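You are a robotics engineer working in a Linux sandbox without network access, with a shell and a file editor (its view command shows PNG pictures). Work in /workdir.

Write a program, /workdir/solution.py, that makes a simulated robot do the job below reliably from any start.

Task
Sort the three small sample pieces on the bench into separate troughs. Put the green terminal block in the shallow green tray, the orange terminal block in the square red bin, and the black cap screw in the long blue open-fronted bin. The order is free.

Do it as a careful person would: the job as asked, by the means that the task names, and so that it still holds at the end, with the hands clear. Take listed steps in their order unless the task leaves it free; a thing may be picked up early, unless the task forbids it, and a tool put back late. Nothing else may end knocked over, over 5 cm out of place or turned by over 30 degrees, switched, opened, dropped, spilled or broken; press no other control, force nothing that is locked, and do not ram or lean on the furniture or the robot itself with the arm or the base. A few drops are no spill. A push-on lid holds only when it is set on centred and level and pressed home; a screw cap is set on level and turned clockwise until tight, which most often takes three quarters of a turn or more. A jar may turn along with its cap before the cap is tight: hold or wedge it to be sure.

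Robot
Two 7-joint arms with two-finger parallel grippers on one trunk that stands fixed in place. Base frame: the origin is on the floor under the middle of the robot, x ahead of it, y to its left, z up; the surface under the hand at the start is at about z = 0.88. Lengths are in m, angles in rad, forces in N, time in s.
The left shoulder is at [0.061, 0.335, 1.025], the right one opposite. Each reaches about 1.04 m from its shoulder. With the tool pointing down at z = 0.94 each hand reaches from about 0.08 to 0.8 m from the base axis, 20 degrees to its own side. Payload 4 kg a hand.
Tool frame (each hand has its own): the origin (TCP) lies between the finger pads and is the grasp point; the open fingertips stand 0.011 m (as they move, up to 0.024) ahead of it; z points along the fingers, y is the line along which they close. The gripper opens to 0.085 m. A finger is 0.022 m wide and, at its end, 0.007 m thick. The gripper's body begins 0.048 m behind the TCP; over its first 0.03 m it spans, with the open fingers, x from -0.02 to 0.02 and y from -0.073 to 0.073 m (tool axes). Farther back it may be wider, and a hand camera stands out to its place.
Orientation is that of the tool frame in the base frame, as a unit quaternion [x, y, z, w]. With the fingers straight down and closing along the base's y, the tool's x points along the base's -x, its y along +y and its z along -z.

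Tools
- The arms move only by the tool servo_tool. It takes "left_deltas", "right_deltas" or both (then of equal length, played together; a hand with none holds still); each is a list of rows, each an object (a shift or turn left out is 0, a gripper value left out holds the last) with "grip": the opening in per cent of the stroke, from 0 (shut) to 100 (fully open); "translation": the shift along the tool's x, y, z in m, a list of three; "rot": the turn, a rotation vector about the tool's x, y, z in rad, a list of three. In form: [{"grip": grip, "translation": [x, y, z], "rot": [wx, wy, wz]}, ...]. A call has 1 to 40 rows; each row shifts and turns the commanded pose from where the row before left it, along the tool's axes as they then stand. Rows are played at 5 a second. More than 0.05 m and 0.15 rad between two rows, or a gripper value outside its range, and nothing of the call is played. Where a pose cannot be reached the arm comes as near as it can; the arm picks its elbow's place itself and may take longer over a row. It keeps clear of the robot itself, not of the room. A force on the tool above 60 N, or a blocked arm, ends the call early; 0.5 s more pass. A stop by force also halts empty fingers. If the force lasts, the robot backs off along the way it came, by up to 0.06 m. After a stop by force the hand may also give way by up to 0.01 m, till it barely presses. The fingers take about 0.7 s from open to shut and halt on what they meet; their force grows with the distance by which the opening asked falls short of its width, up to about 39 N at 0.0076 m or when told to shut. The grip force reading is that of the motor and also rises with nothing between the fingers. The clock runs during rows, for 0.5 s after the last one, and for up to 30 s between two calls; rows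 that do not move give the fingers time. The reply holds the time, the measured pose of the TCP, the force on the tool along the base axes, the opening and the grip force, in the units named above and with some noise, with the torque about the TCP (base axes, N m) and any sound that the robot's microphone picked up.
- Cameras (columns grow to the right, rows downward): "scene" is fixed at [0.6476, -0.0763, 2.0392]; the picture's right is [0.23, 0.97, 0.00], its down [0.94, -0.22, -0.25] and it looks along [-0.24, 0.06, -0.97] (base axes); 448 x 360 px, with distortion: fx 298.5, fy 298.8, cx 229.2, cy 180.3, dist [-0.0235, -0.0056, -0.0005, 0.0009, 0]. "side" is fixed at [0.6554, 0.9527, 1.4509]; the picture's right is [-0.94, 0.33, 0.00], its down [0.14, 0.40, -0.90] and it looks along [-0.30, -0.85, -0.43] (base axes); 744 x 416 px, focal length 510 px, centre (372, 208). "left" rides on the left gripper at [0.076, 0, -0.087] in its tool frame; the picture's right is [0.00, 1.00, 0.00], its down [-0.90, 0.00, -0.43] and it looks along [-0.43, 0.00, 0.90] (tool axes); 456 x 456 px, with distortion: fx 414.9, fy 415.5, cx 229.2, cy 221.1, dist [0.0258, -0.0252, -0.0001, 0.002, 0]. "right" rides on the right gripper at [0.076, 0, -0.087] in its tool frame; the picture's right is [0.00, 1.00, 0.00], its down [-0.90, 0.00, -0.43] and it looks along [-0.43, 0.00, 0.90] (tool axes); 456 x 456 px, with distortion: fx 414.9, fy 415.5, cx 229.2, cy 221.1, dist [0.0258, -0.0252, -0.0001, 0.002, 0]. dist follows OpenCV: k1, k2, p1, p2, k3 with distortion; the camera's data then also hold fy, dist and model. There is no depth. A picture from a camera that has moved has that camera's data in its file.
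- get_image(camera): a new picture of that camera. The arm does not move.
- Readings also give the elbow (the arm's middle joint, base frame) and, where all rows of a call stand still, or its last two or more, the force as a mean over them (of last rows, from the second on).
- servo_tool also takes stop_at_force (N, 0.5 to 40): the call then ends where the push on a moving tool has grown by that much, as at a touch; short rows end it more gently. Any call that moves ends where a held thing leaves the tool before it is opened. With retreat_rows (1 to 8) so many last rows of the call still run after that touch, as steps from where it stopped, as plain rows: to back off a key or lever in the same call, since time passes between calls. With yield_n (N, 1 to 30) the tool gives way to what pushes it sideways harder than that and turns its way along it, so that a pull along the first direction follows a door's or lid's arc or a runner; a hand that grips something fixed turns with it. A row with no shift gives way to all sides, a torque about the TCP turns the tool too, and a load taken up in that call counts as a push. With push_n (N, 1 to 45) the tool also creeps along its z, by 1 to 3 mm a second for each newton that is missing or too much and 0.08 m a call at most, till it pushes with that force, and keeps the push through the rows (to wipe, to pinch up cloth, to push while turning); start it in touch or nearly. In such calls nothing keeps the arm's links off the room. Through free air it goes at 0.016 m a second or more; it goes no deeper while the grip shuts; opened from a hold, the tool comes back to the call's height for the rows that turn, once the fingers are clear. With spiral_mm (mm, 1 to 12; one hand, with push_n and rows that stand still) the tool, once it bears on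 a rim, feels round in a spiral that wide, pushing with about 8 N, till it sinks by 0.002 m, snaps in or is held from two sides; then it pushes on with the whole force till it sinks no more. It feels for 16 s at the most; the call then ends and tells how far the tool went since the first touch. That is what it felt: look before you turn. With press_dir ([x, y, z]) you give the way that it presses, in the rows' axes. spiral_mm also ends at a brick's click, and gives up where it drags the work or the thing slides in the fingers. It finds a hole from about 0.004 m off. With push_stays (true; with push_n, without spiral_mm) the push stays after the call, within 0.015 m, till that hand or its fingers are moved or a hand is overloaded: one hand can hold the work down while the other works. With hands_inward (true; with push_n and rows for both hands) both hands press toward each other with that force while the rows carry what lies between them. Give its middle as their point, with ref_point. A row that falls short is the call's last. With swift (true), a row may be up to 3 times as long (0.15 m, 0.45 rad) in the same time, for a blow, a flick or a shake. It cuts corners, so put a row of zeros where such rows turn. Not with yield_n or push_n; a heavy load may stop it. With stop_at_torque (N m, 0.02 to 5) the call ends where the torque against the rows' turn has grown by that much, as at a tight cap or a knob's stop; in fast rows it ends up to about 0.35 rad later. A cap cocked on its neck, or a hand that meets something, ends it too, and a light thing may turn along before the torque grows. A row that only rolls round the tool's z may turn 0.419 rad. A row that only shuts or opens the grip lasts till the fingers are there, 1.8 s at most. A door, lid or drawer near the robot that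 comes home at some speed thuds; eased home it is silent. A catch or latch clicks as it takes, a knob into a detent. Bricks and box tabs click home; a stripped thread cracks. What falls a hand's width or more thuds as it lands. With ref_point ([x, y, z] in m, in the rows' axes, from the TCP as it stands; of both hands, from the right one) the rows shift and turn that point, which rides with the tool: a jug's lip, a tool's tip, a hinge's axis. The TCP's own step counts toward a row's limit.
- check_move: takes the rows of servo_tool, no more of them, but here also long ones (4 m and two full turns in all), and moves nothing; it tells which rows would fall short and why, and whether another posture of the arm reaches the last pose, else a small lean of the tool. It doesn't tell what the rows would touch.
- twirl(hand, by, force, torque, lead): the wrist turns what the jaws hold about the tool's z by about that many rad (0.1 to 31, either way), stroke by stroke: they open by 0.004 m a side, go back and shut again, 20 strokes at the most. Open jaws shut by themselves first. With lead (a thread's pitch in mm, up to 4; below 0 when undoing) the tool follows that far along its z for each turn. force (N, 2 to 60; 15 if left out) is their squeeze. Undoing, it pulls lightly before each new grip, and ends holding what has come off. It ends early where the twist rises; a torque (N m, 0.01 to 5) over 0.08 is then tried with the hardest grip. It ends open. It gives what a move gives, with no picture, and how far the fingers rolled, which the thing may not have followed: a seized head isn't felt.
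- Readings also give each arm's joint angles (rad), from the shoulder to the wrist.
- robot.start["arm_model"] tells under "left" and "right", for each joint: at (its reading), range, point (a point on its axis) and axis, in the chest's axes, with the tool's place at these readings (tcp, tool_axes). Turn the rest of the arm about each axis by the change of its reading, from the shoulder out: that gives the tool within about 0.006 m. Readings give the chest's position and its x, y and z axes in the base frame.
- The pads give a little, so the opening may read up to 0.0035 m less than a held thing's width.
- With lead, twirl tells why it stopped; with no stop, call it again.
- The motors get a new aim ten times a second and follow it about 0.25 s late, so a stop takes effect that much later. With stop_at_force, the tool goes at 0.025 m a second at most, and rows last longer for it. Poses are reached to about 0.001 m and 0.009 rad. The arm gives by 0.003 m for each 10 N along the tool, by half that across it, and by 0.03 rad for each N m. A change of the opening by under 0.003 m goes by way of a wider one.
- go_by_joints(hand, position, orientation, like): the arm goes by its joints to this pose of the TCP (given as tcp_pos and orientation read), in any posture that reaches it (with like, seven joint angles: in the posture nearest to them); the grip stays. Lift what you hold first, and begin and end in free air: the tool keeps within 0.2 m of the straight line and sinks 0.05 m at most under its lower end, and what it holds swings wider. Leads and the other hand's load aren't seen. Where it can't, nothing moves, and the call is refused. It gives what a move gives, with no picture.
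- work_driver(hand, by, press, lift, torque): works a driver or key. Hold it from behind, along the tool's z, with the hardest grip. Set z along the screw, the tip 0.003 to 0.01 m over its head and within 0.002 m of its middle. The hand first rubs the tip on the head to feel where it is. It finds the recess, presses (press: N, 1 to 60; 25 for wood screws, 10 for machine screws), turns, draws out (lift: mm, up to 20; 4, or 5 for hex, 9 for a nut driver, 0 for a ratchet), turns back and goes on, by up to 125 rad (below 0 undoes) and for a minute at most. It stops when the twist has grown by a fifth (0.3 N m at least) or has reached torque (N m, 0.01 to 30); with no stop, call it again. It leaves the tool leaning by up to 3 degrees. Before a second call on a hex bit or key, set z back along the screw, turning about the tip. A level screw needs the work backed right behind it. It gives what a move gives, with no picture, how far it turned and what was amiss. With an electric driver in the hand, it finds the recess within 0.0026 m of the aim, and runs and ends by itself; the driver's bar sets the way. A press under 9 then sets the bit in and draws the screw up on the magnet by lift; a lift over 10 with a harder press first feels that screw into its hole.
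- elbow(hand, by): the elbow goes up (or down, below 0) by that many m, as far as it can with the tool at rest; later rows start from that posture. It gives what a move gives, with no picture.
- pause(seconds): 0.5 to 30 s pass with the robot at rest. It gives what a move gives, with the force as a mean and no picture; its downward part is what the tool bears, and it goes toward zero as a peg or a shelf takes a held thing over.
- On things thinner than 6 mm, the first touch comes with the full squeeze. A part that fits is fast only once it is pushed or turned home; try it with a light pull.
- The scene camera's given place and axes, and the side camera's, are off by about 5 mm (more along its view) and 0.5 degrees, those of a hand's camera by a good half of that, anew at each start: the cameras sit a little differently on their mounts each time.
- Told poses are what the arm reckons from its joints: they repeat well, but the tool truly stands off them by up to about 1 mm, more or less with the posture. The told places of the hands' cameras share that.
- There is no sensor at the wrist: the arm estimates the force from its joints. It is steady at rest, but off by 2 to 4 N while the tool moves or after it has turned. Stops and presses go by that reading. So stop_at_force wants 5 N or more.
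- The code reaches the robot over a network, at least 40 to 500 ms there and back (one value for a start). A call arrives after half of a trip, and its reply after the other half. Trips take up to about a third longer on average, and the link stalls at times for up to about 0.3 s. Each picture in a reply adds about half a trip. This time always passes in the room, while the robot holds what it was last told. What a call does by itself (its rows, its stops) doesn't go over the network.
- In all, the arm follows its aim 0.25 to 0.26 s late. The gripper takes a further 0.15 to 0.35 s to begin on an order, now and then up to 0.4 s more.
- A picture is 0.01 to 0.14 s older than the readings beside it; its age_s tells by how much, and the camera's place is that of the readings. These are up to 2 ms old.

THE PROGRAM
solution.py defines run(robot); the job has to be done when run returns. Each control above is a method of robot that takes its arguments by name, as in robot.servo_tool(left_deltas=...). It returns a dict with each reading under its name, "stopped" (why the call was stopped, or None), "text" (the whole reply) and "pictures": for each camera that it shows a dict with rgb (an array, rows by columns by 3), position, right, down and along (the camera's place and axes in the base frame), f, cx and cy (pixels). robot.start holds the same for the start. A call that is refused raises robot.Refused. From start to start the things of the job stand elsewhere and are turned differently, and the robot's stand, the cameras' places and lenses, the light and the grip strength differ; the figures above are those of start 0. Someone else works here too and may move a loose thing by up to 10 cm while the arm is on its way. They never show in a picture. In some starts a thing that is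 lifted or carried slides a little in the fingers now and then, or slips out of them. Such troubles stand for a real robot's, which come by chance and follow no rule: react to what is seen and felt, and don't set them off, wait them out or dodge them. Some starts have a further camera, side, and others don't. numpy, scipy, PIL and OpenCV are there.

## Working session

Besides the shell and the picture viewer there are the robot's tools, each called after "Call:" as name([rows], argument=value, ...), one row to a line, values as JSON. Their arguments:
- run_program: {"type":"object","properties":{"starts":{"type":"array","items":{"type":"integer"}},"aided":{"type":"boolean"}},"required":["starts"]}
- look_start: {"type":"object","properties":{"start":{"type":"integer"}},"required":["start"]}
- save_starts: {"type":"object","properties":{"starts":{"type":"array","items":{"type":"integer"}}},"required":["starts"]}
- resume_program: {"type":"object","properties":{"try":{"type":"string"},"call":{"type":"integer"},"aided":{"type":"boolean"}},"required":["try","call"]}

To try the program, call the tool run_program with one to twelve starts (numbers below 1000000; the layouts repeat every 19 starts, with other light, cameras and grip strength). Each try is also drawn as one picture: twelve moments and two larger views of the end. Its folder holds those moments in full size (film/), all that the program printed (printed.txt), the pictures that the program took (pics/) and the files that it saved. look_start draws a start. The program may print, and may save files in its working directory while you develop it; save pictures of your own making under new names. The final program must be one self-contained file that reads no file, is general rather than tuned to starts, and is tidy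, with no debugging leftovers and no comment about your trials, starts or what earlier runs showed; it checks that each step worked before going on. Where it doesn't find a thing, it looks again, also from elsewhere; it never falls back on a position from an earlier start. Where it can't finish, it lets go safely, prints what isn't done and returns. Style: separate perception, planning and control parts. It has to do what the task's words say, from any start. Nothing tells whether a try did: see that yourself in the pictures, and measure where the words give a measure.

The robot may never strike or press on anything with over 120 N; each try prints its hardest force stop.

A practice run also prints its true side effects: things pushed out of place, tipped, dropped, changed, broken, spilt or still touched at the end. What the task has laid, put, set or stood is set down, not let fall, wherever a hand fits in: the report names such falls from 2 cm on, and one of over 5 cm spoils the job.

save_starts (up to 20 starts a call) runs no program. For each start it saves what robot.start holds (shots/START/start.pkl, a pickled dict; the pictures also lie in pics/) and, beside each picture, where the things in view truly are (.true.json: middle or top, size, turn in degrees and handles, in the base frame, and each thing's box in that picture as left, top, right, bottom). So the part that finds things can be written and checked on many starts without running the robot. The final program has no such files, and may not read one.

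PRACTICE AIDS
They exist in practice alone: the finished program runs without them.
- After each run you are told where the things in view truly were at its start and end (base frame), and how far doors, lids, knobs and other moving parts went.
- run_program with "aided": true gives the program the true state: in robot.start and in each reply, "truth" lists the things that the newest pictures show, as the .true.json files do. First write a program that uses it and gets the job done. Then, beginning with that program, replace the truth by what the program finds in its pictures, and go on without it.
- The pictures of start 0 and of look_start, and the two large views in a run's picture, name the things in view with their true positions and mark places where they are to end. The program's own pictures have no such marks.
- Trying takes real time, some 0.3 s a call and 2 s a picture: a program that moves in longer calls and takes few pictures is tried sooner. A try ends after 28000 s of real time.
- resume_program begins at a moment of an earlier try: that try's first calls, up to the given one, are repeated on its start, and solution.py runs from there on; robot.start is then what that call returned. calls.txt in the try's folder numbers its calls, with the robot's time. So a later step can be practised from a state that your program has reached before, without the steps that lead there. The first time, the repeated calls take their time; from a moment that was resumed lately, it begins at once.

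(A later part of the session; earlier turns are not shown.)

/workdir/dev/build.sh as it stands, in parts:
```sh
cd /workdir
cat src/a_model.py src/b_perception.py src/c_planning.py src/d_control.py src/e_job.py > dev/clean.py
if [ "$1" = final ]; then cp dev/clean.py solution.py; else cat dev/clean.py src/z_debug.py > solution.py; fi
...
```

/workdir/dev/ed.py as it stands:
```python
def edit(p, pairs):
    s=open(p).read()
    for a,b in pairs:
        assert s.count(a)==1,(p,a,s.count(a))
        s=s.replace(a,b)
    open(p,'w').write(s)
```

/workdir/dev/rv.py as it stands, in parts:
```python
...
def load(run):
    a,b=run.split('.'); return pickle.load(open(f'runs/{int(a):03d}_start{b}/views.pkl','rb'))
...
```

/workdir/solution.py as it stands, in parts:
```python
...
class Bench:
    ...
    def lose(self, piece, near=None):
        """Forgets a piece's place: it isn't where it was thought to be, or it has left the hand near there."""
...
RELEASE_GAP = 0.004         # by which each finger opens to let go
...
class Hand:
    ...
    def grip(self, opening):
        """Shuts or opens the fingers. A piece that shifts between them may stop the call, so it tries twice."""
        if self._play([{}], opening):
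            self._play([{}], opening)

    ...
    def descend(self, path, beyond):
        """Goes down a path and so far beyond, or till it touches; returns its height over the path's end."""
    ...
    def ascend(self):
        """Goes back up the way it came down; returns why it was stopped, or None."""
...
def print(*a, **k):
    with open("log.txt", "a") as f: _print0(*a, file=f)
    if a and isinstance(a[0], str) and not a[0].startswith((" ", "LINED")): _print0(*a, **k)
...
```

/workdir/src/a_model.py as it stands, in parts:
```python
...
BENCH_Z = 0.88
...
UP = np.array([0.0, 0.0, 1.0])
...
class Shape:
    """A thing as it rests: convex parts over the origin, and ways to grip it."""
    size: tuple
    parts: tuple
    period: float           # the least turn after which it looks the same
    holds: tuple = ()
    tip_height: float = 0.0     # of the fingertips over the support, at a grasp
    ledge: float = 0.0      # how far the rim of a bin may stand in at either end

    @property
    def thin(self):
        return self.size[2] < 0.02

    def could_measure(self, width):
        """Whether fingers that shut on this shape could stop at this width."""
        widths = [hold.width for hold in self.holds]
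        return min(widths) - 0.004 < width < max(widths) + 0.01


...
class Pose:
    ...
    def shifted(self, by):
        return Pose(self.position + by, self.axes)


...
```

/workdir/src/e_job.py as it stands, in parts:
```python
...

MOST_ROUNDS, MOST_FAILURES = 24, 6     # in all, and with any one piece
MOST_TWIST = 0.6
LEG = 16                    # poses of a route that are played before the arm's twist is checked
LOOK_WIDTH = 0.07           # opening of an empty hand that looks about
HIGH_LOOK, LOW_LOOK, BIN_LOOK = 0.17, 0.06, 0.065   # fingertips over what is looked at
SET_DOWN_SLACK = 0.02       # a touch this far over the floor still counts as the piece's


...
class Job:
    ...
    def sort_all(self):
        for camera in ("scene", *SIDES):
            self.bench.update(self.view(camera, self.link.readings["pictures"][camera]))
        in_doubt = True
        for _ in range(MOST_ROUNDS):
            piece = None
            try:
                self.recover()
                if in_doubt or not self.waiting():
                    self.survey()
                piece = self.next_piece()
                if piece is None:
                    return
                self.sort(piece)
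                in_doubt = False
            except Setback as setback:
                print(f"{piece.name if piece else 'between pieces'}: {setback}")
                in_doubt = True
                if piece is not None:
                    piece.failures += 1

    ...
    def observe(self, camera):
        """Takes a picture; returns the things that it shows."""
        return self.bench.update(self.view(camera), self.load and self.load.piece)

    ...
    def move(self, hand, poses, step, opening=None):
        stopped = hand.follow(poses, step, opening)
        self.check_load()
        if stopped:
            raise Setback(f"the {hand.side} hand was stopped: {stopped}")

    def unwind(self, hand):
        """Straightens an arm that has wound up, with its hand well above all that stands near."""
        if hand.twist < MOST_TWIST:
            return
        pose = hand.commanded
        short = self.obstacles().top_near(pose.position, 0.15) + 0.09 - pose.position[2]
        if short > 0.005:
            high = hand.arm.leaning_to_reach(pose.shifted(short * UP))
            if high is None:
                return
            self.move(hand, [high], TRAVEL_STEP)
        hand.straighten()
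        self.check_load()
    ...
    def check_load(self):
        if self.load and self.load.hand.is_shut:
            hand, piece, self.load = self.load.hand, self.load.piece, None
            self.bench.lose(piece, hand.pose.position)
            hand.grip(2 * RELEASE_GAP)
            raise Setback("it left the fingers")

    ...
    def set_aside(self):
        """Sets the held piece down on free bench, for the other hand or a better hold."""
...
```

Call:
run_program(starts=[220,221,222,223], aided=true)

```text
start 220: the program ran to its end; ended at 214 s after 137 calls; force stops 0; side effects: none; picture: runs/016_start220/film.png
truly, at the start (base frame, m): terminal block middle [0.456, -0.012, 0.893], turned -88.0 degrees; green pass tray middle [0.73, -0.07, 0.902], turned -90.0 degrees; terminal block middle [0.594, -0.182, 0.893], turned 118.0 degrees; red reject bin middle [0.641, -0.35, 0.92], turned 147.0 degrees; cap screw middle [0.558, -0.078, 0.886], turned 112.0 degrees; screw bin middle [0.537, 0.236, 0.942], turned 7.0 degrees
truly, at the end (base frame, m): terminal block middle [0.709, -0.097, 0.897], turned -90.0 degrees; green pass tray middle [0.73, -0.07, 0.902], turned -90.0 degrees; terminal block middle [0.64, -0.349, 0.897], turned 57.0 degrees; red reject bin middle [0.641, -0.35, 0.92], turned 147.0 degrees; cap screw middle [0.558, -0.078, 0.886], turned 111.0 degrees; screw bin middle [0.537, 0.236, 0.942], turned 7.0 degrees
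truly, parts that move: top drawer slides from 0 (shut) to 420 (open) mm: 0 at the start, 0 to 0 on the way, 0 at the end; middle drawer slides from 0 (shut) to 420 (open) mm: 0 at the start, 0 to 0 on the way, 0 at the end; parts scale tare button slides from 0 (shut) to 2 (open) mm: -0 at the start, -0 to -0 on the way, -0 at the end; zero button slides from 0 (shut) to 4 (open) mm: -0 at the start, -0 to -0 on the way, -0 at the end; home button slides from 0 (shut) to 4 (open) mm: -0 at the start, -0 to -0 on the way, -0 at the end; shuttle button slides from 0 (shut) to 4 (open) mm: -0 at the start, -0 to -0 on the way, -0 at the end; emergency stop slides from 0 (shut) to 9 (open) mm: 0 at the start, 0 to 0 on the way, 0 at the end; index button slides from 0 (shut) to 4 (open) mm: -0 at the start, -0 to -0 on the way, -0 at the end
RELAY green terminal block [ 0.45  -0.08   0.908] cpu 3.0
RELAY orange terminal block [ 0.51  -0.14   0.908] cpu 2.3
RELAY black cap screw None cpu 0.0
black cap screw: no free place to set it down
RELAY black cap screw None cpu 0.0
between pieces: no free place to set it down
RELAY black cap screw None cpu 0.0
between pieces: no free place to set it down
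RELAY black cap screw None cpu 0.0
between pieces: no free place to set it down
RELAY black cap screw None cpu 0.0
between pieces: no free place to set it down
RELAY black cap screw None cpu 0.0
between pieces: no free place to set it down
RELAY black cap screw None cpu 0.0
between pieces: no free place to set it down
RELAY black cap screw None cpu 0.0
between pieces: no free place to set it down
RELAY black cap screw None cpu 0.0
between pieces: no free place to set it down
RELAY black cap screw None cpu 0.0
between pieces: no free place to set it down
RELAY black cap screw None cpu 0.0
between pieces: no free place to set it down
RELAY black cap screw None cpu 0.0
between pieces: no free place to set it down
RELAY black cap screw None cpu 0.0
between pieces: no free place to set it down
RELAY black cap screw None cpu 0.0
between pieces: no free place to set it down
RELAY black cap screw None cpu 0.0
between pieces: no free place to set it down
RELAY black cap screw None cpu 0.0
between pieces: no free place to set it down
RELAY black cap screw None cpu 0.0
between pieces: no free place to set it down
RELAY black cap screw None cpu 0.0
between pieces: no free place to set it down
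RELAY black cap screw None cpu 0.0
between pieces: no free place to set it down
RELAY black cap screw None cpu 0.0
between pieces: no free place to set it down
RELAY black cap screw None cpu 0.0
green terminal block is in the green tray
orange terminal block is in the red bin
NOT DONE: black cap screw is not known to be in the blue bin
cpu 20 s

start 221: the program ran to its end; ended at 287 s after 162 calls; force stops 0; side effects: none; picture: runs/016_start221/film.png
truly, at the start (base frame, m): terminal block middle [0.45, 0.149, 0.893], turned 76.0 degrees; green pass tray middle [0.628, 0.03, 0.902], turned -90.0 degrees; terminal block middle [0.4, -0.239, 0.893], turned -150.0 degrees; red reject bin middle [0.539, -0.277, 0.92], turned 93.0 degrees; cap screw middle [0.355, 0.262, 0.886], turned -165.0 degrees; screw bin middle [0.44, 0.469, 0.942], turned 86.0 degrees
truly, at the end (base frame, m): terminal block middle [0.627, 0.03, 0.897], turned 90.0 degrees; green pass tray middle [0.628, 0.03, 0.902], turned -90.0 degrees; terminal block middle [0.539, -0.278, 0.897], turned 93.0 degrees; red reject bin middle [0.539, -0.277, 0.92], turned 93.0 degrees; cap screw middle [0.416, 0.471, 0.889], turned -4.0 degrees; screw bin middle [0.44, 0.469, 0.942], turned 86.0 degrees
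truly, parts that move: zero button slides from 0 (shut) to 4 (open) mm: -0 at the start, -0 to -0 on the way, -0 at the end; home button slides from 0 (shut) to 4 (open) mm: -0 at the start, -0 to -0 on the way, -0 at the end; parts scale tare button slides from 0 (shut) to 2 (open) mm: -0 at the start, -0 to -0 on the way, -0 at the end; shuttle button slides from 0 (shut) to 4 (open) mm: -0 at the start, -0 to -0 on the way, -0 at the end; top drawer slides from 0 (shut) to 420 (open) mm: 0 at the start, 0 to 0 on the way, 0 at the end; index button slides from 0 (shut) to 4 (open) mm: -0 at the start, -0 to -0 on the way, -0 at the end; emergency stop slides from 0 (shut) to 9 (open) mm: 0 at the start, 0 to 0 on the way, 0 at the end; station button slides from 0 (shut) to 4 (open) mm: -0 at the start, -0 to -0 on the way, -0 at the end
RELAY green terminal block [0.45  0.08  0.908] cpu 0.7
RELAY orange terminal block [ 0.37  -0.16   0.908] cpu 1.5
black cap screw: the fingers shut to 0.000 m, which isn't its width
RELAY black cap screw [0.43  0.22  0.906] cpu 1.2
green terminal block is in the green tray
orange terminal block is in the red bin
black cap screw is in the blue bin
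cpu 18 s

start 222: the program ran to its end; ended at 214 s after 139 calls; force stops 0; side effects: none; picture: runs/016_start222/film.png
truly, at the start (base frame, m): terminal block middle [0.397, 0.125, 0.893], turned 104.0 degrees; green pass tray middle [0.629, -0.02, 0.902], turned -90.0 degrees; terminal block middle [0.359, -0.115, 0.893], turned 28.0 degrees; red reject bin middle [0.512, -0.307, 0.92], turned 39.0 degrees; cap screw middle [0.5, 0.082, 0.886], turned -76.0 degrees; screw bin middle [0.523, 0.31, 0.942], turned 136.0 degrees
truly, at the end (base frame, m): terminal block middle [0.629, -0.02, 0.897], turned 0.0 degrees; green pass tray middle [0.629, -0.02, 0.902], turned -90.0 degrees; terminal block middle [0.514, -0.308, 0.897], turned 39.0 degrees; red reject bin middle [0.512, -0.307, 0.92], turned 39.0 degrees; cap screw middle [0.502, 0.288, 0.889], turned -135.0 degrees; screw bin middle [0.523, 0.31, 0.942], turned 136.0 degrees
truly, parts that move: top drawer slides from 0 (shut) to 420 (open) mm: 0 at the start, 0 to 0 on the way, 0 at the end; parts scale tare button slides from 0 (shut) to 2 (open) mm: -0 at the start, -0 to -0 on the way, -0 at the end; zero button slides from 0 (shut) to 4 (open) mm: -0 at the start, -0 to -0 on the way, -0 at the end; home button slides from 0 (shut) to 4 (open) mm: -0 at the start, -0 to -0 on the way, -0 at the end; middle drawer slides from 0 (shut) to 420 (open) mm: 0 at the start, 0 to 0 on the way, 0 at the end; shuttle button slides from 0 (shut) to 4 (open) mm: -0 at the start, -0 to -0 on the way, -0 at the end; emergency stop slides from 0 (shut) to 9 (open) mm: 0 at the start, 0 to 0 on the way, 0 at the end; index button slides from 0 (shut) to 4 (open) mm: -0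 at the start, -0 to -0 on the way, -0 at the end
RELAY green terminal block [0.43  0.06  0.908] cpu 1.5
RELAY orange terminal block [ 0.43  -0.08   0.908] cpu 1.8
RELAY black cap screw [0.45  0.08  0.906] cpu 1.8
green terminal block is in the green tray
orange terminal block is in the red bin
black cap screw is in the blue bin
cpu 17 s

start 223: the program ran to its end; ended at 262 s after 141 calls; force stops 0; side effects: none; picture: runs/016_start223/film.png
truly, at the start (base frame, m): terminal block middle [0.395, 0.255, 0.893], turned -26.0 degrees; green pass tray middle [0.612, -0.059, 0.902], turned 15.0 degrees; terminal block middle [0.404, -0.333, 0.893], turned 124.0 degrees; red reject bin middle [0.557, -0.334, 0.92], turned 163.0 degrees; cap screw middle [0.438, 0.138, 0.886], turned -25.0 degrees; screw bin middle [0.674, 0.292, 0.942], turned -95.0 degrees
truly, at the end (base frame, m): terminal block middle [0.612, -0.06, 0.897], turned 15.0 degrees; green pass tray middle [0.612, -0.059, 0.902], turned 15.0 degrees; terminal block middle [0.558, -0.333, 0.897], turned 73.0 degrees; red reject bin middle [0.557, -0.334, 0.92], turned 163.0 degrees; cap screw middle [0.651, 0.293, 0.889], turned -5.0 degrees; screw bin middle [0.674, 0.292, 0.942], turned -95.0 degrees
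truly, parts that move: top drawer slides from 0 (shut) to 420 (open) mm: 0 at the start, 0 to 0 on the way, 0 at the end; zero button slides from 0 (shut) to 4 (open) mm: -0 at the start, -0 to -0 on the way, -0 at the end; home button slides from 0 (shut) to 4 (open) mm: -0 at the start, -0 to -0 on the way, -0 at the end; shuttle button slides from 0 (shut) to 4 (open) mm: -0 at the start, -0 to -0 on the way, -0 at the end; index button slides from 0 (shut) to 4 (open) mm: -0 at the start, -0 to -0 on the way, -0 at the end; middle drawer slides from 0 (shut) to 420 (open) mm: 0 at the start, 0 to 0 on the way, 0 at the end; degreaser spray bottle trigger turns from 0 (shut) to 20 (open) degrees: -0 at the start, -0 to -0 on the way, -0 at the end; test fixture clamp turns from 90 (shut) to 0 (open) degrees: 0 at the start, 0 to 0 on the way, 0 at the end
RELAY green terminal block [0.43  0.06  0.908] cpu 2.1
RELAY orange terminal block [ 0.43  -0.22   0.908] cpu 2.4
RELAY black cap screw [0.45  0.08  0.906] cpu 2.7
green terminal block is in the green tray
orange terminal block is in the red bin
black cap screw is in the blue bin
cpu 20 s
```

```bash
cd /workdir; python3 - <<'E'
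import sys; sys.path.insert(0,'dev')
from ed import edit
edit('src/e_job.py', [('''            except Setback as setback:
                print(f"{piece.name if piece else 'between pieces'}: {setback}")
''','''            except Setback as setback:
                piece = self.load.piece if self.load else piece
                print(f"{piece.name if piece else 'between pieces'}: {setback}")
'''),('''        self.check_load()
        if self.load:
            self.observe("scene")
            self.set_aside()

    def let_go(self):
        """Lowers what is still held onto whatever lies below, and opens there."""
        if self.load:
            hand = self.load.hand
            top = hand.commanded
            hand.descend([top, top.shifted((BENCH_Z + 0.03 - top.position[2]) * UP)], 0.012)
            hand.grip(hand.width + 2 * RELEASE_GAP)
            self.load = None
            hand.ascend()
''','''        self.check_load()
        if self.load and self.load.piece.failures < MOST_FAILURES:
            self.observe("scene")
            self.set_aside()
        self.let_go()

    def let_go(self):
        """Lowers what is still held onto whatever lies below, and opens there."""
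        if self.load:
            hand, top = self.load.hand, self.load.hand.commanded
            hand.descend([top, top.shifted((BENCH_Z + 0.03 - top.position[2]) * UP)], 0.012)
            hand.grip(hand.width + 2 * RELEASE_GAP)
            self.bench.lose(self.load.piece, top.position)
            self.load = None
            hand.ascend()
'''),('''MOST_ROUNDS, MOST_FAILURES = 24, 6     # in all, and with any one piece
MOST_TWIST = 0.6
LEG = 16                    # poses of a route that are played before the arm's twist is checked
LOOK_WIDTH = 0.07           # opening of an empty hand that looks about
HIGH_LOOK, LOW_LOOK, BIN_LOOK = 0.17, 0.06, 0.065   # fingertips over what is looked at
SET_DOWN_SLACK = 0.02       # a touch this far over the floor still counts as the piece's
''','''MOST_ROUNDS = 24
MOST_FAILURES = 6           # with any one piece
MOST_TWIST = 0.6            # of the upper arm, before it is straightened
LEG = 16                    # poses of a route that are played before the twist is checked
LOOK_WIDTH = 0.07           # opening of an empty hand that looks about
HIGH_LOOK = 0.17            # fingertips over a piece, to find it
LOW_LOOK = 0.06             # fingertips over a piece, to measure it before the grasp
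BIN_LOOK = 0.065            # fingertips over a bin's rim, at least
SET_DOWN_SLACK = 0.02       # a touch this far over the floor still counts as the piece's
''')])
edit('src/a_model.py', [('''    period: float           # the least turn after which it looks the same
    holds: tuple = ()
    tip_height: float = 0.0     # of the fingertips over the support, at a grasp
    ledge: float = 0.0      # how far the rim of a bin may stand in at either end
''','''    period: float               # the least turn after which it looks the same
    holds: tuple = ()
    tip_height: float = 0.0     # of the fingertips over the support, at a grasp
    ledge: float = 0.0          # how far the rim of a bin may stand in at either end
''')])
E
sh dev/build.sh final; python3 - <<'E'
import ast,re,collections
s=open('solution.py').read(); t=ast.parse(s)
print('long',[i+1 for i,l in enumerate(s.split('\n')) if len(l)>120], 'trailing',[i+1 for i,l in enumerate(s.split('\n')) if l!=l.rstrip()])
defs=set()
for n in ast.walk(t):
    if isinstance(n,(ast.FunctionDef,ast.ClassDef)): defs.add(n.name)
    if isinstance(n,ast.alias): defs.add(n.asname or n.name)
    if isinstance(n,ast.Name) and isinstance(n.ctx,ast.Store): defs.add(n.id)
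    if isinstance(n,ast.Attribute) and isinstance(n.ctx,ast.Store): defs.add(n.attr)
used=collections.Counter()
for n in ast.walk(t):
    if isinstance(n,ast.Name) and isinstance(n.ctx,ast.Load): used[n.id]+=1
    if isinstance(n,ast.Attribute) and isinstance(n.ctx,ast.Load): used[n.attr]+=1
print('unused',sorted(d for d in defs if not used[d]))
for f in ast.walk(t):
    if isinstance(f,ast.FunctionDef):
        L={n.id for n in ast.walk(f) if isinstance(n,ast.Name) and isinstance(n.ctx,ast.Load)}
        S={n.id for n in ast.walk(f) if isinstance(n,ast.Name) and isinstance(n.ctx,ast.Store)}|{a.arg for a in f.args.args}
        if S-L-{'_','self'}: print(f.name,S-L)
print(re.findall(r'.*(?:truth|open\(|debug|start \d|trial).*',s))
E
sh dev/build.sh
```

```text
1520 solution.py
long [] trailing []
unused ['_', '__init__', '__post_init__']
[]
1588 solution.py
```

Call:
run_program(starts=[224,225,226,227,228,229,230,231,232,233,234,235], aided=true)

```text
start 224: the program ran to its end; ended at 198 s after 89 calls; force stops 0; side effects: none; picture: runs/017_start224/film.png
truly, at the start (base frame, m): terminal block middle [0.571, 0.18, 0.893], turned 128.0 degrees; green pass tray middle [0.532, 0.012, 0.902], turned 169.0 degrees; terminal block middle [0.428, -0.145, 0.893], turned 38.0 degrees; red reject bin middle [0.57, -0.225, 0.92], turned -90.0 degrees; cap screw middle [0.374, 0.232, 0.886], turned 27.0 degrees; screw bin middle [0.558, 0.36, 0.942], turned 127.0 degrees
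truly, at the end (base frame, m): terminal block middle [0.532, 0.01, 0.897], turned 79.0 degrees; green pass tray middle [0.532, 0.012, 0.902], turned 169.0 degrees; terminal block middle [0.564, -0.225, 0.897], turned 1.0 degrees; red reject bin middle [0.57, -0.225, 0.92], turned -90.0 degrees; cap screw middle [0.612, 0.398, 0.89], turned 39.0 degrees; screw bin middle [0.629, 0.411, 0.942], turned 127.0 degrees
truly, parts that move: parts scale tare button slides from 0 (shut) to 2 (open) mm: -0 at the start, -0 to -0 on the way, -0 at the end; home button slides from 0 (shut) to 4 (open) mm: -0 at the start, -0 to -0 on the way, -0 at the end; zero button slides from 0 (shut) to 4 (open) mm: -0 at the start, -0 to -0 on the way, -0 at the end; shuttle button slides from 0 (shut) to 4 (open) mm: -0 at the start, -0 to -0 on the way, -0 at the end; index button slides from 0 (shut) to 4 (open) mm: -0 at the start, -0 to -0 on the way, -0 at the end; station button slides from 0 (shut) to 4 (open) mm: -0 at the start, -0 to -0 on the way, -0 at the end; test button slides from 0 (shut) to 4 (open) mm: -0 at the start, -0 to -0 on the way, -0 at the end; emergency stop slides from 0 (shut) to 9 (open) mm: 0 at the start, 0 to 0 on the way, 0 at the end
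green terminal block is in the green tray
orange terminal block is in the red bin
black cap screw is in the blue bin
cpu 9 s

start 225: the program ran to its end; ended at 192 s after 111 calls; force stops 0; side effects: none; picture: runs/017_start225/film.png
truly, at the start (base frame, m): terminal block middle [0.344, 0.101, 0.893], turned 143.0 degrees; green pass tray middle [0.678, 0.012, 0.902], turned 84.0 degrees; terminal block middle [0.524, -0.044, 0.893], turned 131.0 degrees; red reject bin middle [0.668, -0.313, 0.92], turned 116.0 degrees; cap screw middle [0.482, -0.111, 0.886], turned -174.0 degrees; screw bin middle [0.523, 0.336, 0.942], turned -21.0 degrees
truly, at the end (base frame, m): terminal block middle [0.678, 0.011, 0.897], turned 175.0 degrees; green pass tray middle [0.678, 0.012, 0.902], turned 84.0 degrees; terminal block middle [0.667, -0.312, 0.897], turned 116.0 degrees; red reject bin middle [0.668, -0.313, 0.92], turned 116.0 degrees; cap screw middle [0.536, 0.366, 0.889], turned 68.0 degrees; screw bin middle [0.523, 0.336, 0.942], turned -21.0 degrees
truly, parts that move: top drawer slides from 0 (shut) to 420 (open) mm: 0 at the start, 0 to 0 on the way, 0 at the end; parts scale tare button slides from 0 (shut) to 2 (open) mm: -0 at the start, -0 to -0 on the way, -0 at the end; zero button slides from 0 (shut) to 4 (open) mm: -0 at the start, -0 to -0 on the way, -0 at the end; home button slides from 0 (shut) to 4 (open) mm: -0 at the start, -0 to -0 on the way, -0 at the end; shuttle button slides from 0 (shut) to 4 (open) mm: -0 at the start, -0 to -0 on the way, -0 at the end; index button slides from 0 (shut) to 4 (open) mm: -0 at the start, -0 to -0 on the way, -0 at the end; emergency stop slides from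 0 (shut) to 9 (open) mm: 0 at the start, 0 to 0 on the way, 0 at the end; station button slides from 0 (shut) to 4 (open) mm: -0 at the start, -0 to -0 on the way, -0 at the end
black cap screw: the fingers shut to 0.000 m, which isn't its width
green terminal block is in the green tray
orange terminal block is in the red bin
black cap screw is in the blue bin
cpu 9 s

start 226: the program ran to its end; ended at 249 s after 143 calls; force stops 0; side effects: none; picture: runs/017_start226/film.png
truly, at the start (base frame, m): terminal block middle [0.399, -0.039, 0.893], turned -174.0 degrees; green pass tray middle [0.716, -0.085, 0.902], turned -8.0 degrees; terminal block middle [0.371, -0.247, 0.893], turned -78.0 degrees; red reject bin middle [0.677, -0.34, 0.92], turned -10.0 degrees; cap screw middle [0.501, 0.112, 0.886], turned 36.0 degrees; screw bin middle [0.676, 0.261, 0.942], turned 109.0 degrees
truly, at the end (base frame, m): terminal block middle [0.692, -0.082, 0.897], turned 172.0 degrees; green pass tray middle [0.716, -0.085, 0.902], turned -8.0 degrees; terminal block middle [0.676, -0.339, 0.897], turned -100.0 degrees; red reject bin middle [0.677, -0.34, 0.92], turned -10.0 degrees; cap screw middle [0.653, 0.253, 0.89], turned 18.0 degrees; screw bin middle [0.676, 0.261, 0.942], turned 109.0 degrees
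truly, parts that move: top drawer slides from 0 (shut) to 420 (open) mm: 0 at the start, 0 to 0 on the way, 0 at the end; middle drawer slides from 0 (shut) to 420 (open) mm: 0 at the start, 0 to 0 on the way, 0 at the end; parts scale tare button slides from 0 (shut) to 2 (open) mm: -0 at the start, -0 to -0 on the way, -0 at the end; zero button slides from 0 (shut) to 4 (open) mm: -0 at the start, -0 to -0 on the way, -0 at the end; home button slides from 0 (shut) to 4 (open) mm: -0 at the start, -0 to -0 on the way, -0 at the end; shuttle button slides from 0 (shut) to 4 (open) mm: -0 at the start, -0 to -0 on the way, -0 at the end; emergency stop slides from 0 (shut) to 9 (open) mm: 0 at the start, 0 to 0 on the way, 0 at the end; index button slides from 0 (shut) to 4 (open) mm: -0 at the start, -0 to -0 on the way, -0 at the end
black cap screw: the fingers shut to 0.000 m, which isn't its width
black cap screw: it left the fingers
black cap screw: it left the fingers
green terminal block is in the green tray
orange terminal block is in the red bin
black cap screw is in the blue bin
cpu 15 s

start 227: the program ran to its end; ended at 162 s after 100 calls; force stops 0; side effects: none; picture: runs/017_start227/film.png
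truly, at the start (base frame, m): terminal block middle [0.401, 0.09, 0.893], turned -167.0 degrees; green pass tray middle [0.643, 0.095, 0.902], turned -174.0 degrees; terminal block middle [0.34, -0.151, 0.893], turned 173.0 degrees; red reject bin middle [0.539, -0.264, 0.92], turned -149.0 degrees; cap screw middle [0.399, 0.171, 0.886], turned 114.0 degrees; screw bin middle [0.492, 0.449, 0.942], turned -126.0 degrees
truly, at the end (base frame, m): terminal block middle [0.644, 0.094, 0.897], turned -174.0 degrees; green pass tray middle [0.643, 0.095, 0.902], turned -174.0 degrees; terminal block middle [0.54, -0.264, 0.897], turned 121.0 degrees; red reject bin middle [0.539, -0.264, 0.92], turned -149.0 degrees; cap screw middle [0.468, 0.466, 0.89], turned 144.0 degrees; screw bin middle [0.492, 0.449, 0.942], turned -126.0 degrees
truly, parts that move: top drawer slides from 0 (shut) to 420 (open) mm: 0 at the start, 0 to 0 on the way, 0 at the end; parts scale tare button slides from 0 (shut) to 2 (open) mm: -0 at the start, -0 to -0 on the way, -0 at the end; middle drawer slides from 0 (shut) to 420 (open) mm: 0 at the start, 0 to 0 on the way, 0 at the end; zero button slides from 0 (shut) to 4 (open) mm: -0 at the start, -0 to -0 on the way, -0 at the end; home button slides from 0 (shut) to 4 (open) mm: -0 at the start, -0 to -0 on the way, -0 at the end; shuttle button slides from 0 (shut) to 4 (open) mm: -0 at the start, -0 to -0 on the way, -0 at the end; index button slides from 0 (shut) to 4 (open) mm: -0 at the start, -0 to -0 on the way, -0 at the end; emergency stop slides from 0 (shut) to 9 (open) mm: 0 at the start, 0 to 0 on the way, 0 at the end
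black cap screw: it left the fingers
green terminal block is in the green tray
orange terminal block is in the red bin
black cap screw is in the blue bin
cpu 10 s

start 228: the program ran to its end; ended at 208 s after 115 calls; force stops 0; side effects: none; picture: runs/017_start228/film.png
truly, at the start (base frame, m): terminal block middle [0.395, 0.183, 0.893], turned 80.0 degrees; green pass tray middle [0.593, 0.007, 0.902], turned -92.0 degrees; terminal block middle [0.384, -0.168, 0.893], turned 2.0 degrees; red reject bin middle [0.416, -0.305, 0.92], turned -83.0 degrees; cap screw middle [0.341, 0.175, 0.886], turned 13.0 degrees; screw bin middle [0.461, 0.427, 0.942], turned -32.0 degrees
truly, at the end (base frame, m): terminal block middle [0.593, 0.009, 0.897], turned 88.0 degrees; green pass tray middle [0.593, 0.007, 0.902], turned -92.0 degrees; terminal block middle [0.415, -0.308, 0.897], turned 7.0 degrees; red reject bin middle [0.416, -0.305, 0.92], turned -83.0 degrees; cap screw middle [0.447, 0.408, 0.89], turned 60.0 degrees; screw bin middle [0.461, 0.427, 0.942], turned -32.0 degrees
truly, parts that move: top drawer slides from 0 (shut) to 420 (open) mm: 0 at the start, 0 to 0 on the way, 0 at the end; parts scale tare button slides from 0 (shut) to 2 (open) mm: -0 at the start, -0 to -0 on the way, -0 at the end; middle drawer slides from 0 (shut) to 420 (open) mm: 0 at the start, 0 to 0 on the way, 0 at the end; zero button slides from 0 (shut) to 4 (open) mm: -0 at the start, -0 to -0 on the way, -0 at the end; home button slides from 0 (shut) to 4 (open) mm: -0 at the start, -0 to -0 on the way, -0 at the end; shuttle button slides from 0 (shut) to 4 (open) mm: -0 at the start, -0 to -0 on the way, -0 at the end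; index button slides from 0 (shut) to 4 (open) mm: -0 at the start, -0 to -0 on the way, -0 at the end; station button slides from 0 (shut) to 4 (open) mm: -0 at the start, -0 to -0 on the way, -0 at the end
orange terminal block: the fingers shut to 0.000 m, which isn't its width
green terminal block is in the green tray
orange terminal block is in the red bin
black cap screw is in the blue bin
cpu 27 s

start 229: the program ran to its end; ended at 177 s after 92 calls; force stops 0; side effects: none; picture: runs/017_start229/film.png
truly, at the start (base frame, m): terminal block middle [0.454, 0.123, 0.893], turned 132.0 degrees; green pass tray middle [0.65, 0.03, 0.902], turned -90.0 degrees; terminal block middle [0.391, -0.055, 0.893], turned 110.0 degrees; red reject bin middle [0.462, -0.247, 0.92], turned -121.0 degrees; cap screw middle [0.498, 0.066, 0.886], turned 77.0 degrees; screw bin middle [0.665, 0.329, 0.942], turned -37.0 degrees
truly, at the end (base frame, m): terminal block middle [0.65, 0.03, 0.897], turned 90.0 degrees; green pass tray middle [0.65, 0.03, 0.902], turned -90.0 degrees; terminal block middle [0.462, -0.246, 0.897], turned 59.0 degrees; red reject bin middle [0.462, -0.247, 0.92], turned -121.0 degrees; cap screw middle [0.685, 0.354, 0.89], turned 53.0 degrees; screw bin middle [0.665, 0.329, 0.942], turned -37.0 degrees
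truly, parts that move: top drawer slides from 0 (shut) to 420 (open) mm: 0 at the start, 0 to 0 on the way, 0 at the end; parts scale tare button slides from 0 (shut) to 2 (open) mm: -0 at the start, -0 to -0 on the way, -0 at the end; middle drawer slides from 0 (shut) to 420 (open) mm: 0 at the start, 0 to 0 on the way, 0 at the end; zero button slides from 0 (shut) to 4 (open) mm: -0 at the start, -0 to -0 on the way, -0 at the end; home button slides from 0 (shut) to 4 (open) mm: -0 at the start, -0 to -0 on the way, -0 at the end; shuttle button slides from 0 (shut) to 4 (open) mm: -0 at the start, -0 to -0 on the way, -0 at the end; index button slides from 0 (shut) to 4 (open) mm: -0 at the start, -0 to -0 on the way, -0 at the end; emergency stop slides from 0 (shut) to 9 (open) mm: 0 at the start, 0 to 0 on the way, 0 at the end
green terminal block is in the green tray
orange terminal block is in the red bin
black cap screw is in the blue bin
cpu 8 s

start 230: the program ran to its end; ended at 518 s after 340 calls; force stops 0; side effects: screw on the floor; picture: runs/017_start230/film.png
truly, at the start (base frame, m): terminal block middle [0.439, 0.027, 0.893], turned 92.0 degrees; green pass tray middle [0.612, 0.038, 0.902], turned -87.0 degrees; terminal block middle [0.422, -0.183, 0.893], turned -9.0 degrees; red reject bin middle [0.585, -0.321, 0.92], turned 177.0 degrees; cap screw middle [0.397, -0.112, 0.886], turned 37.0 degrees; screw bin middle [0.568, 0.456, 0.942], turned 168.0 degrees
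truly, at the end (base frame, m): terminal block middle [0.611, 0.036, 0.897], turned 93.0 degrees; green pass tray middle [0.612, 0.038, 0.902], turned -87.0 degrees; terminal block middle [0.585, -0.322, 0.897], turned -3.0 degrees; red reject bin middle [0.585, -0.321, 0.92], turned 177.0 degrees; cap screw middle [0.344, -0.194, 0.006], turned -30.0 degrees; screw bin middle [0.568, 0.456, 0.942], turned 168.0 degrees
truly, parts that move: top drawer slides from 0 (shut) to 420 (open) mm: 0 at the start, 0 to 0 on the way, 0 at the end; middle drawer slides from 0 (shut) to 420 (open) mm: 0 at the start, 0 to 0 on the way, 0 at the end; parts scale tare button slides from 0 (shut) to 2 (open) mm: -0 at the start, -0 to -0 on the way, -0 at the end; zero button slides from 0 (shut) to 4 (open) mm: -0 at the start, -0 to -0 on the way, -0 at the end; home button slides from 0 (shut) to 4 (open) mm: -0 at the start, -0 to -0 on the way, -0 at the end; shuttle button slides from 0 (shut) to 4 (open) mm: -0 at the start, -0 to -0 on the way, -0 at the end; index button slides from 0 (shut) to 4 (open) mm: -0 at the start, -0 to -0 on the way, -0 at the end; station button slides from 0 (shut) to 4 (open) mm: -0 at the start, -0 to -0 on the way, -0 at the end
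black cap screw: the fingers shut to 0.000 m, which isn't its width
black cap screw: the black cap screw is nowhere to be seen
black cap screw: the black cap screw is nowhere to be seen
black cap screw: the black cap screw is nowhere to be seen
black cap screw: the black cap screw is nowhere to be seen
black cap screw: the black cap screw is nowhere to be seen
green terminal block is in the green tray
orange terminal block is in the red bin
NOT DONE: black cap screw is not known to be in the blue bin
cpu 21 s

start 231: the program ran to its end; ended at 156 s after 89 calls; force stops 0; side effects: none; picture: runs/017_start231/film.png
truly, at the start (base frame, m): terminal block middle [0.37, 0.106, 0.893], turned 169.0 degrees; green pass tray middle [0.65, 0.011, 0.902], turned 2.0 degrees; terminal block middle [0.581, -0.137, 0.893], turned 46.0 degrees; red reject bin middle [0.623, -0.317, 0.92], turned -93.0 degrees; cap screw middle [0.382, -0.031, 0.886], turned 3.0 degrees; screw bin middle [0.495, 0.357, 0.942], turned 155.0 degrees
truly, at the end (base frame, m): terminal block middle [0.652, 0.011, 0.897], turned -178.0 degrees; green pass tray middle [0.65, 0.011, 0.902], turned 2.0 degrees; terminal block middle [0.623, -0.318, 0.897], turned 88.0 degrees; red reject bin middle [0.623, -0.317, 0.92], turned -93.0 degrees; cap screw middle [0.49, 0.336, 0.89], turned 61.0 degrees; screw bin middle [0.495, 0.357, 0.942], turned 155.0 degrees
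truly, parts that move: top drawer slides from 0 (shut) to 420 (open) mm: 0 at the start, 0 to 0 on the way, 0 at the end; parts scale tare button slides from 0 (shut) to 2 (open) mm: -0 at the start, -0 to -0 on the way, -0 at the end; zero button slides from 0 (shut) to 4 (open) mm: -0 at the start, -0 to -0 on the way, -0 at the end; home button slides from 0 (shut) to 4 (open) mm: -0 at the start, -0 to -0 on the way, -0 at the end; shuttle button slides from 0 (shut) to 4 (open) mm: -0 at the start, -0 to -0 on the way, -0 at the end; index button slides from 0 (shut) to 4 (open) mm: -0 at the start, -0 to -0 on the way, -0 at the end; emergency stop slides from 0 (shut) to 9 (open) mm: 0 at the start, 0 to 0 on the way, 0 at the end; station button slides from 0 (shut) to 4 (open) mm: -0 at the start, -0 to -0 on the way, -0 at the end
green terminal block is in the green tray
orange terminal block is in the red bin
black cap screw is in the blue bin
cpu 8 s

start 232: the program ran to its end; ended at 143 s after 86 calls; force stops 0; side effects: none; picture: runs/017_start232/film.png
truly, at the start (base frame, m): terminal block middle [0.415, -0.012, 0.893], turned -177.0 degrees; green pass tray middle [0.597, -0.053, 0.902], turned -3.0 degrees; terminal block middle [0.367, -0.144, 0.893], turned 69.0 degrees; red reject bin middle [0.598, -0.316, 0.92], turned 70.0 degrees; cap screw middle [0.37, 0.217, 0.886], turned 88.0 degrees; screw bin middle [0.67, 0.259, 0.942], turned 3.0 degrees
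truly, at the end (base frame, m): terminal block middle [0.597, -0.053, 0.897], turned 87.0 degrees; green pass tray middle [0.597, -0.053, 0.902], turned -3.0 degrees; terminal block middle [0.597, -0.315, 0.897], turned 70.0 degrees; red reject bin middle [0.598, -0.316, 0.92], turned 70.0 degrees; cap screw middle [0.679, 0.243, 0.89], turned -88.0 degrees; screw bin middle [0.67, 0.259, 0.942], turned 3.0 degrees
truly, parts that move: top drawer slides from 0 (shut) to 420 (open) mm: 0 at the start, 0 to 0 on the way, 0 at the end; middle drawer slides from 0 (shut) to 420 (open) mm: 0 at the start, 0 to 0 on the way, 0 at the end; parts scale tare button slides from 0 (shut) to 2 (open) mm: -0 at the start, -0 to -0 on the way, -0 at the end; zero button slides from 0 (shut) to 4 (open) mm: -0 at the start, -0 to -0 on the way, -0 at the end; home button slides from 0 (shut) to 4 (open) mm: -0 at the start, -0 to -0 on the way, -0 at the end; shuttle button slides from 0 (shut) to 4 (open) mm: -0 at the start, -0 to -0 on the way, -0 at the end; emergency stop slides from 0 (shut) to 9 (open) mm: 0 at the start, 0 to 0 on the way, 0 at the end; index button slides from 0 (shut) to 4 (open) mm: -0 at the start, -0 to -0 on the way, -0 at the end
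black cap screw: it left the fingers
green terminal block is in the green tray
orange terminal block is in the red bin
black cap screw is in the blue bin
cpu 9 s

start 233: the program ran to its end; ended at 158 s after 84 calls; force stops 0; side effects: none; picture: runs/017_start233/film.png
truly, at the start (base frame, m): terminal block middle [0.488, 0.029, 0.893], turned 123.0 degrees; green pass tray middle [0.659, 0.069, 0.902], turned 87.0 degrees; terminal block middle [0.409, -0.251, 0.893], turned -172.0 degrees; red reject bin middle [0.645, -0.263, 0.92], turned 1.0 degrees; cap screw middle [0.346, -0.052, 0.886], turned 105.0 degrees; screw bin middle [0.459, 0.351, 0.942], turned -66.0 degrees
truly, at the end (base frame, m): terminal block middle [0.66, 0.068, 0.897], turned 177.0 degrees; green pass tray middle [0.659, 0.069, 0.902], turned 87.0 degrees; terminal block middle [0.645, -0.264, 0.897], turned -179.0 degrees; red reject bin middle [0.645, -0.263, 0.92], turned 1.0 degrees; cap screw middle [0.431, 0.339, 0.889], turned -157.0 degrees; screw bin middle [0.459, 0.351, 0.942], turned -66.0 degrees
truly, parts that move: top drawer slides from 0 (shut) to 420 (open) mm: 0 at the start, 0 to 0 on the way, 0 at the end; parts scale tare button slides from 0 (shut) to 2 (open) mm: -0 at the start, -0 to -0 on the way, -0 at the end; zero button slides from 0 (shut) to 4 (open) mm: -0 at the start, -0 to -0 on the way, -0 at the end; home button slides from 0 (shut) to 4 (open) mm: -0 at the start, -0 to -0 on the way, -0 at the end; shuttle button slides from 0 (shut) to 4 (open) mm: -0 at the start, -0 to -0 on the way, -0 at the end; index button slides from 0 (shut) to 4 (open) mm: -0 at the start, -0 to -0 on the way, -0 at the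 end; emergency stop slides from 0 (shut) to 9 (open) mm: 0 at the start, 0 to 0 on the way, 0 at the end; station button slides from 0 (shut) to 4 (open) mm: -0 at the start, -0 to -0 on the way, -0 at the end
green terminal block is in the green tray
orange terminal block is in the red bin
black cap screw is in the blue bin
cpu 8 s

start 234: the program ran to its end; ended at 157 s after 99 calls; force stops 0; side effects: none; picture: runs/017_start234/film.png
truly, at the start (base frame, m): terminal block middle [0.35, 0.2, 0.893], turned 175.0 degrees; green pass tray middle [0.546, -0.003, 0.902], turned 5.0 degrees; terminal block middle [0.462, -0.303, 0.893], turned -158.0 degrees; red reject bin middle [0.636, -0.343, 0.92], turned -97.0 degrees; cap screw middle [0.373, -0.012, 0.886], turned -93.0 degrees; screw bin middle [0.741, 0.263, 0.942], turned 172.0 degrees
truly, at the end (base frame, m): terminal block middle [0.547, -0.001, 0.897], turned -175.0 degrees; green pass tray middle [0.546, -0.003, 0.902], turned 5.0 degrees; terminal block middle [0.635, -0.342, 0.897], turned 173.0 degrees; red reject bin middle [0.636, -0.343, 0.92], turned -97.0 degrees; cap screw middle [0.737, 0.233, 0.889], turned -98.0 degrees; screw bin middle [0.741, 0.263, 0.942], turned 172.0 degrees
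truly, parts that move: parts scale tare button slides from 0 (shut) to 2 (open) mm: -0 at the start, -0 to -0 on the way, -0 at the end; top drawer slides from 0 (shut) to 420 (open) mm: 0 at the start, 0 to 0 on the way, 0 at the end; middle drawer slides from 0 (shut) to 420 (open) mm: 0 at the start, 0 to 0 on the way, 0 at the end; test fixture clamp pad slides from 0 (shut) to 3 (open) mm: -0 at the start, -0 to -0 on the way, -0 at the end; zero button slides from 0 (shut) to 4 (open) mm: -0 at the start, -0 to -0 on the way, -0 at the end; home button slides from 0 (shut) to 4 (open) mm: -0 at the start, -0 to -0 on the way, -0 at the end; shuttle button slides from 0 (shut) to 4 (open) mm: -0 at the start, -0 to -0 on the way, -0 at the end; index button slides from 0 (shut) to 4 (open) mm: -0 at the start, -0 to -0 on the way, -0 at the end
green terminal block: the fingers shut to 0.000 m, which isn't its width
green terminal block is in the green tray
orange terminal block is in the red bin
black cap screw is in the blue bin
cpu 9 s

start 235: the program ran to its end; ended at 154 s after 97 calls; force stops 0; side effects: none; picture: runs/017_start235/film.png
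truly, at the start (base frame, m): terminal block middle [0.4, 0.257, 0.893], turned 77.0 degrees; green pass tray middle [0.616, -0.076, 0.902], turned -177.0 degrees; terminal block middle [0.348, -0.061, 0.893], turned -114.0 degrees; red reject bin middle [0.45, -0.325, 0.92], turned -176.0 degrees; cap screw middle [0.394, -0.101, 0.886], turned 101.0 degrees; screw bin middle [0.722, 0.221, 0.942], turned 129.0 degrees
truly, at the end (base frame, m): terminal block middle [0.616, -0.077, 0.897], turned 93.0 degrees; green pass tray middle [0.616, -0.076, 0.902], turned -177.0 degrees; terminal block middle [0.452, -0.325, 0.897], turned -176.0 degrees; red reject bin middle [0.45, -0.325, 0.92], turned -176.0 degrees; cap screw middle [0.694, 0.203, 0.89], turned -143.0 degrees; screw bin middle [0.722, 0.221, 0.942], turned 129.0 degrees
truly, parts that move: test fixture clamp turns from 90 (shut) to 0 (open) degrees: 0 at the start, 0 to 0 on the way, 0 at the end; shuttle button slides from 0 (shut) to 4 (open) mm: -0 at the start, -0 to -0 on the way, -0 at the end; home button slides from 0 (shut) to 4 (open) mm: -0 at the start, -0 to -0 on the way, -0 at the end; index button slides from 0 (shut) to 4 (open) mm: -0 at the start, -0 to -0 on the way, -0 at the end; zero button slides from 0 (shut) to 4 (open) mm: -0 at the start, -0 to -0 on the way, -0 at the end; station button slides from 0 (shut) to 4 (open) mm: -0 at the start, -0 to -0 on the way, -0 at the end; parts scale tare button slides from 0 (shut) to 2 (open) mm: -0 at the start, -0 to -0 on the way, -0 at the end; top drawer slides from 0 (shut) to 420 (open) mm: 0 at the start, 0 to 0 on the way, 0 at the end
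green terminal block is in the green tray
orange terminal block is in the red bin
black cap screw is in the blue bin
cpu 8 s
```

```bash
cd /workdir; echo == 230; n=$(grep -n "shut to 0" runs/017_start230/log.txt | head -1| cut -d: -f1); sed -n "$((n-12)),$((n+3))p" runs/017_start230/log.txt | cut -c1-230; for s in 226 227 232; do echo == $s; grep -v '^   v' runs/017_start$s/log.txt | grep -v straighten | grep -B6 "left the fingers" | cut -c1-260; done
```

```text
== 230
   v17 #61 left grB[6.3 -0.3 -0.5] bl[1.7 -1.8 0.1]
   v18 #63 left bl[2.4 0.8 0.0]
   v19 #65 left bl[-0.2 1.8 -0.2]
 calibrated left [-1.7  1.2  0. ]
     #66 t=107.2 straighten left [ 1.25  0.67  0.78  0.93 -0.46  1.68 -2.08] -> [ 0.92  0.62  0.02  0.91 -0.01  1.62 -2.34] [0.3979, -0.1143, 1.0735] None
   v20 #68 left bl[0.5 -0.6 -0.1]
   v21 #69 scene grB[6.3 -0.3 -0.5] reB[-1.6 -0.7 -0.1] blB[4.0 3.4 1.0]
LINED UP black cap screw left open 31 askew -0 off 5 lean 0.00 clear 75.2 cost 1.18
     #71 t=113.6 left stop: None [0.3935, -0.1158, 0.913] [0.8, 0.7, 0.4] w 0.0312 ['heard: thud, thud, thud']
 descend #72 left to [ 0.394 -0.116  0.905] lean 0.00: height -1.8 mm; lateral [ 0.1 -0.5] [-0.9, 1.4, 2.2] [ 0.8  0.7 -0.1  1.3  0.1  1.1 -1.6]
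 grip #74 0.000 -> 0.0000
 grip #75 0.031 -> 0.0307
black cap screw: the fingers shut to 0.000 m, which isn't its width
   v22 #80 scene grB[6.3 -0.3 -0.5] reB[-1.6 -0.7 -0.1] blB[4.0 3.4 1.0]
   v23 #81 scene grB[6.3 -0.3 -0.5] reB[-1.6 -0.7 -0.1] blB[4.0 3.4 1.0]
   v24 #84 right grB[5.7 2.2 -0.5] reB[1.3 -2.9 -1.3]
== 226
black cap screw: the fingers shut to 0.000 m, which isn't its width
LINED UP black cap screw left open 31 askew -0 off 9 lean 0.28 clear 13.3 cost 3.07
 descend #89 left to [0.569 0.114 0.907] lean 0.28: height -1.7 mm; lateral [-1.3 -0.9] [-0.5, 0.2, 4.7] [0.6 0.6 0.1 1.5 0.3 0.9 2. ]
 grip #91 0.000 -> 0.0128
     #92 t=156.9 left stop: stopped in row 8 (left hand): the held thing left the tool; the commanded pose is now the measured one [0.5666, 0.1149, 0.9803] [-1.3, -1.0, -0.2] w 0.0 []
 grip #93 0.008 -> 0.0080
black cap screw: it left the fingers
LINED UP black cap screw left open 31 askew -0 off 5 lean 0.28 clear 13.7 cost 2.45
 descend #107 left to [0.574 0.116 0.907] lean 0.28: height -1.7 mm; lateral [-1.5 -1.4] [-1.8, -0.8, 4.7] [0.6 0.6 0.1 1.6 0.2 0.8 2.2]
 grip #109 0.000 -> 0.0080
     #110 t=189.0 left stop: stopped in row 10 (left hand): the held thing left the tool; the commanded pose is now the measured one [0.5722, 0.1157, 0.9948] [0.3, 0.3, -0.3] w 0.0 []
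 grip #111 0.008 -> 0.0080
black cap screw: it left the fingers
== 227
 grip #58 0.035 -> 0.0348
LINED UP black cap screw left open 31 askew 0 off 5 lean 0.00 clear 49.3 cost 1.16
     #67 t=112.5 left stop: stopped in row 8 (left hand): the force on the tool changed by as much as was asked; the commanded pose now li [0.4007, 0.1674, 0.9035] [0.9, 0.8, 1.6] w 0.0308 []
 descend #67 left to [0.401 0.166 0.905] lean 0.00: height -1.6 mm; lateral [0.1 1.2] [0.9, 0.8, 1.6] [ 0.4  0.3 -0.1  1.9  0.   0.8  0.7]
 grip #69 0.000 -> 0.0080
 grip #71 0.008 -> 0.0080
black cap screw: it left the fingers
== 232
 calibrated left [-1.   1.5  0. ]
LINED UP black cap screw left open 31 askew 0 off 5 lean 0.00 clear inf cost 1.20
 descend #70 left to [0.369 0.213 0.905] lean 0.00: height -1.8 mm; lateral [ 0.1 -0.7] [-0.2, -1.2, 3.2] [ 0.4  0.3  0.   2.1 -0.   0.8 -1.9]
 grip #72 0.000 -> 0.0081
     #76 t=124.7 left stop: None [0.6714, 0.2308, 0.9856] [-1.0, -0.3, 1.5] w 0.0 ['heard: thud']
 grip #77 0.008 -> 0.0081
black cap screw: it left the fingers
```

```bash
cd /workdir; sed -n 66,76p runs/017_start230/calls.txt; cat > solution.py <<'E'
def run(robot):
    def show(tag):
        r = robot.get_image(camera="left")
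        print(tag, r["clock"], r["left_tcp_pos"], r["left_width"], [(t["centre"], t["yaw"]) for t in r["truth"] if t["name"] == "cap screw"])
    show("begin")
    for i in range(9):
        r = robot.servo_tool(left_deltas=[{"translation": [0, 0, 0.006]}])
        show("step")
        if i > 3 and r["left_tcp_pos"][2] < 0.925: break
    for i in range(6): show("still")
E
```

```text
66 107.2 s go_by_joints
67 109.7 s servo_tool
68 109.8 s get_image
69 110.1 s get_image
70 111.6 s servo_tool
71 113.6 s servo_tool
72 115.7 s servo_tool
73 116.7 s servo_tool
74 118.3 s servo_tool
75 119.4 s servo_tool
76 121.0 s servo_tool
```

Call:
resume_program(try="017_start230", call=69, aided=true)

```text
start 230: the program crashed; ended at 110 s after 1 calls; force stops 0; side effects: none; picture: runs/018_start230/film.png
truly, at the start (base frame, m): terminal block middle [0.439, 0.027, 0.893], turned 92.0 degrees; green pass tray middle [0.612, 0.038, 0.902], turned -87.0 degrees; terminal block middle [0.422, -0.183, 0.893], turned -9.0 degrees; red reject bin middle [0.585, -0.321, 0.92], turned 177.0 degrees; cap screw middle [0.397, -0.112, 0.886], turned 37.0 degrees; screw bin middle [0.568, 0.456, 0.942], turned 168.0 degrees
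truly, at the end (base frame, m): terminal block middle [0.611, 0.036, 0.897], turned 93.0 degrees; green pass tray middle [0.612, 0.038, 0.902], turned -87.0 degrees; terminal block middle [0.585, -0.322, 0.897], turned -3.0 degrees; red reject bin middle [0.585, -0.321, 0.92], turned 177.0 degrees; cap screw middle [0.397, -0.112, 0.886], turned 37.0 degrees; screw bin middle [0.568, 0.456, 0.942], turned 168.0 degrees; top drawer middle [0.602, -0.105, 0.676], slid to 0.0 (shut 0.0, open 0.42)
truly, parts that move: top drawer slides from 0 (shut) to 420 (open) mm: 0 at the start, 0 to 0 on the way, 0 at the end; middle drawer slides from 0 (shut) to 420 (open) mm: 0 at the start, 0 to 0 on the way, 0 at the end; parts scale tare button slides from 0 (shut) to 2 (open) mm: -0 at the start, -0 to -0 on the way, -0 at the end; zero button slides from 0 (shut) to 4 (open) mm: -0 at the start, -0 to -0 on the way, -0 at the end; home button slides from 0 (shut) to 4 (open) mm: -0 at the start, -0 to -0 on the way, -0 at the end; shuttle button slides from 0 (shut) to 4 (open) mm: -0 at the start, -0 to -0 on the way, -0 at the end; index button slides from 0 (shut) to 4 (open) mm: -0 at the start, -0 to -0 on the way, -0 at the end; station button slides from 0 (shut) to 4 (open) mm: -0 at the start, -0 to -0 on the way, -0 at the end
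Traceback (most recent call last):
  File "solution.py", line 5, in run
    show("begin")
    ~~~~^^^^^^^^^
  File "solution.py", line 4, in show
    print(tag, r["clock"], r["left_tcp_pos"], r["left_width"], [(t["centre"], t["yaw"]) for t in r["truth"] if t["name"] == "cap screw"])
               ~^^^^^^^^^
KeyError: 'clock'
```

```bash
cd /workdir; cat > solution.py <<'E'
def run(robot):
    def show(tag, r):
        p = robot.get_image(camera="left")
        print(tag, r["clock"], r["left_tcp_pos"], r["left_width"], "thud" in r["text"], [(t["centre"], t["yaw"]) for t in p["truth"] if t["name"] == "cap screw"])
    r = robot.servo_tool(left_deltas=[{"translation": [0, 0, 0.0]}])
    show("begin", r)
    for i in range(7):
        r = robot.servo_tool(left_deltas=[{"translation": [0, 0, 0.006]}])
        show("step", r)
        for k in range(3): show("  ", r)
        if r["left_tcp_pos"][2] < 0.935: break
E
```

```text
(no output)
```

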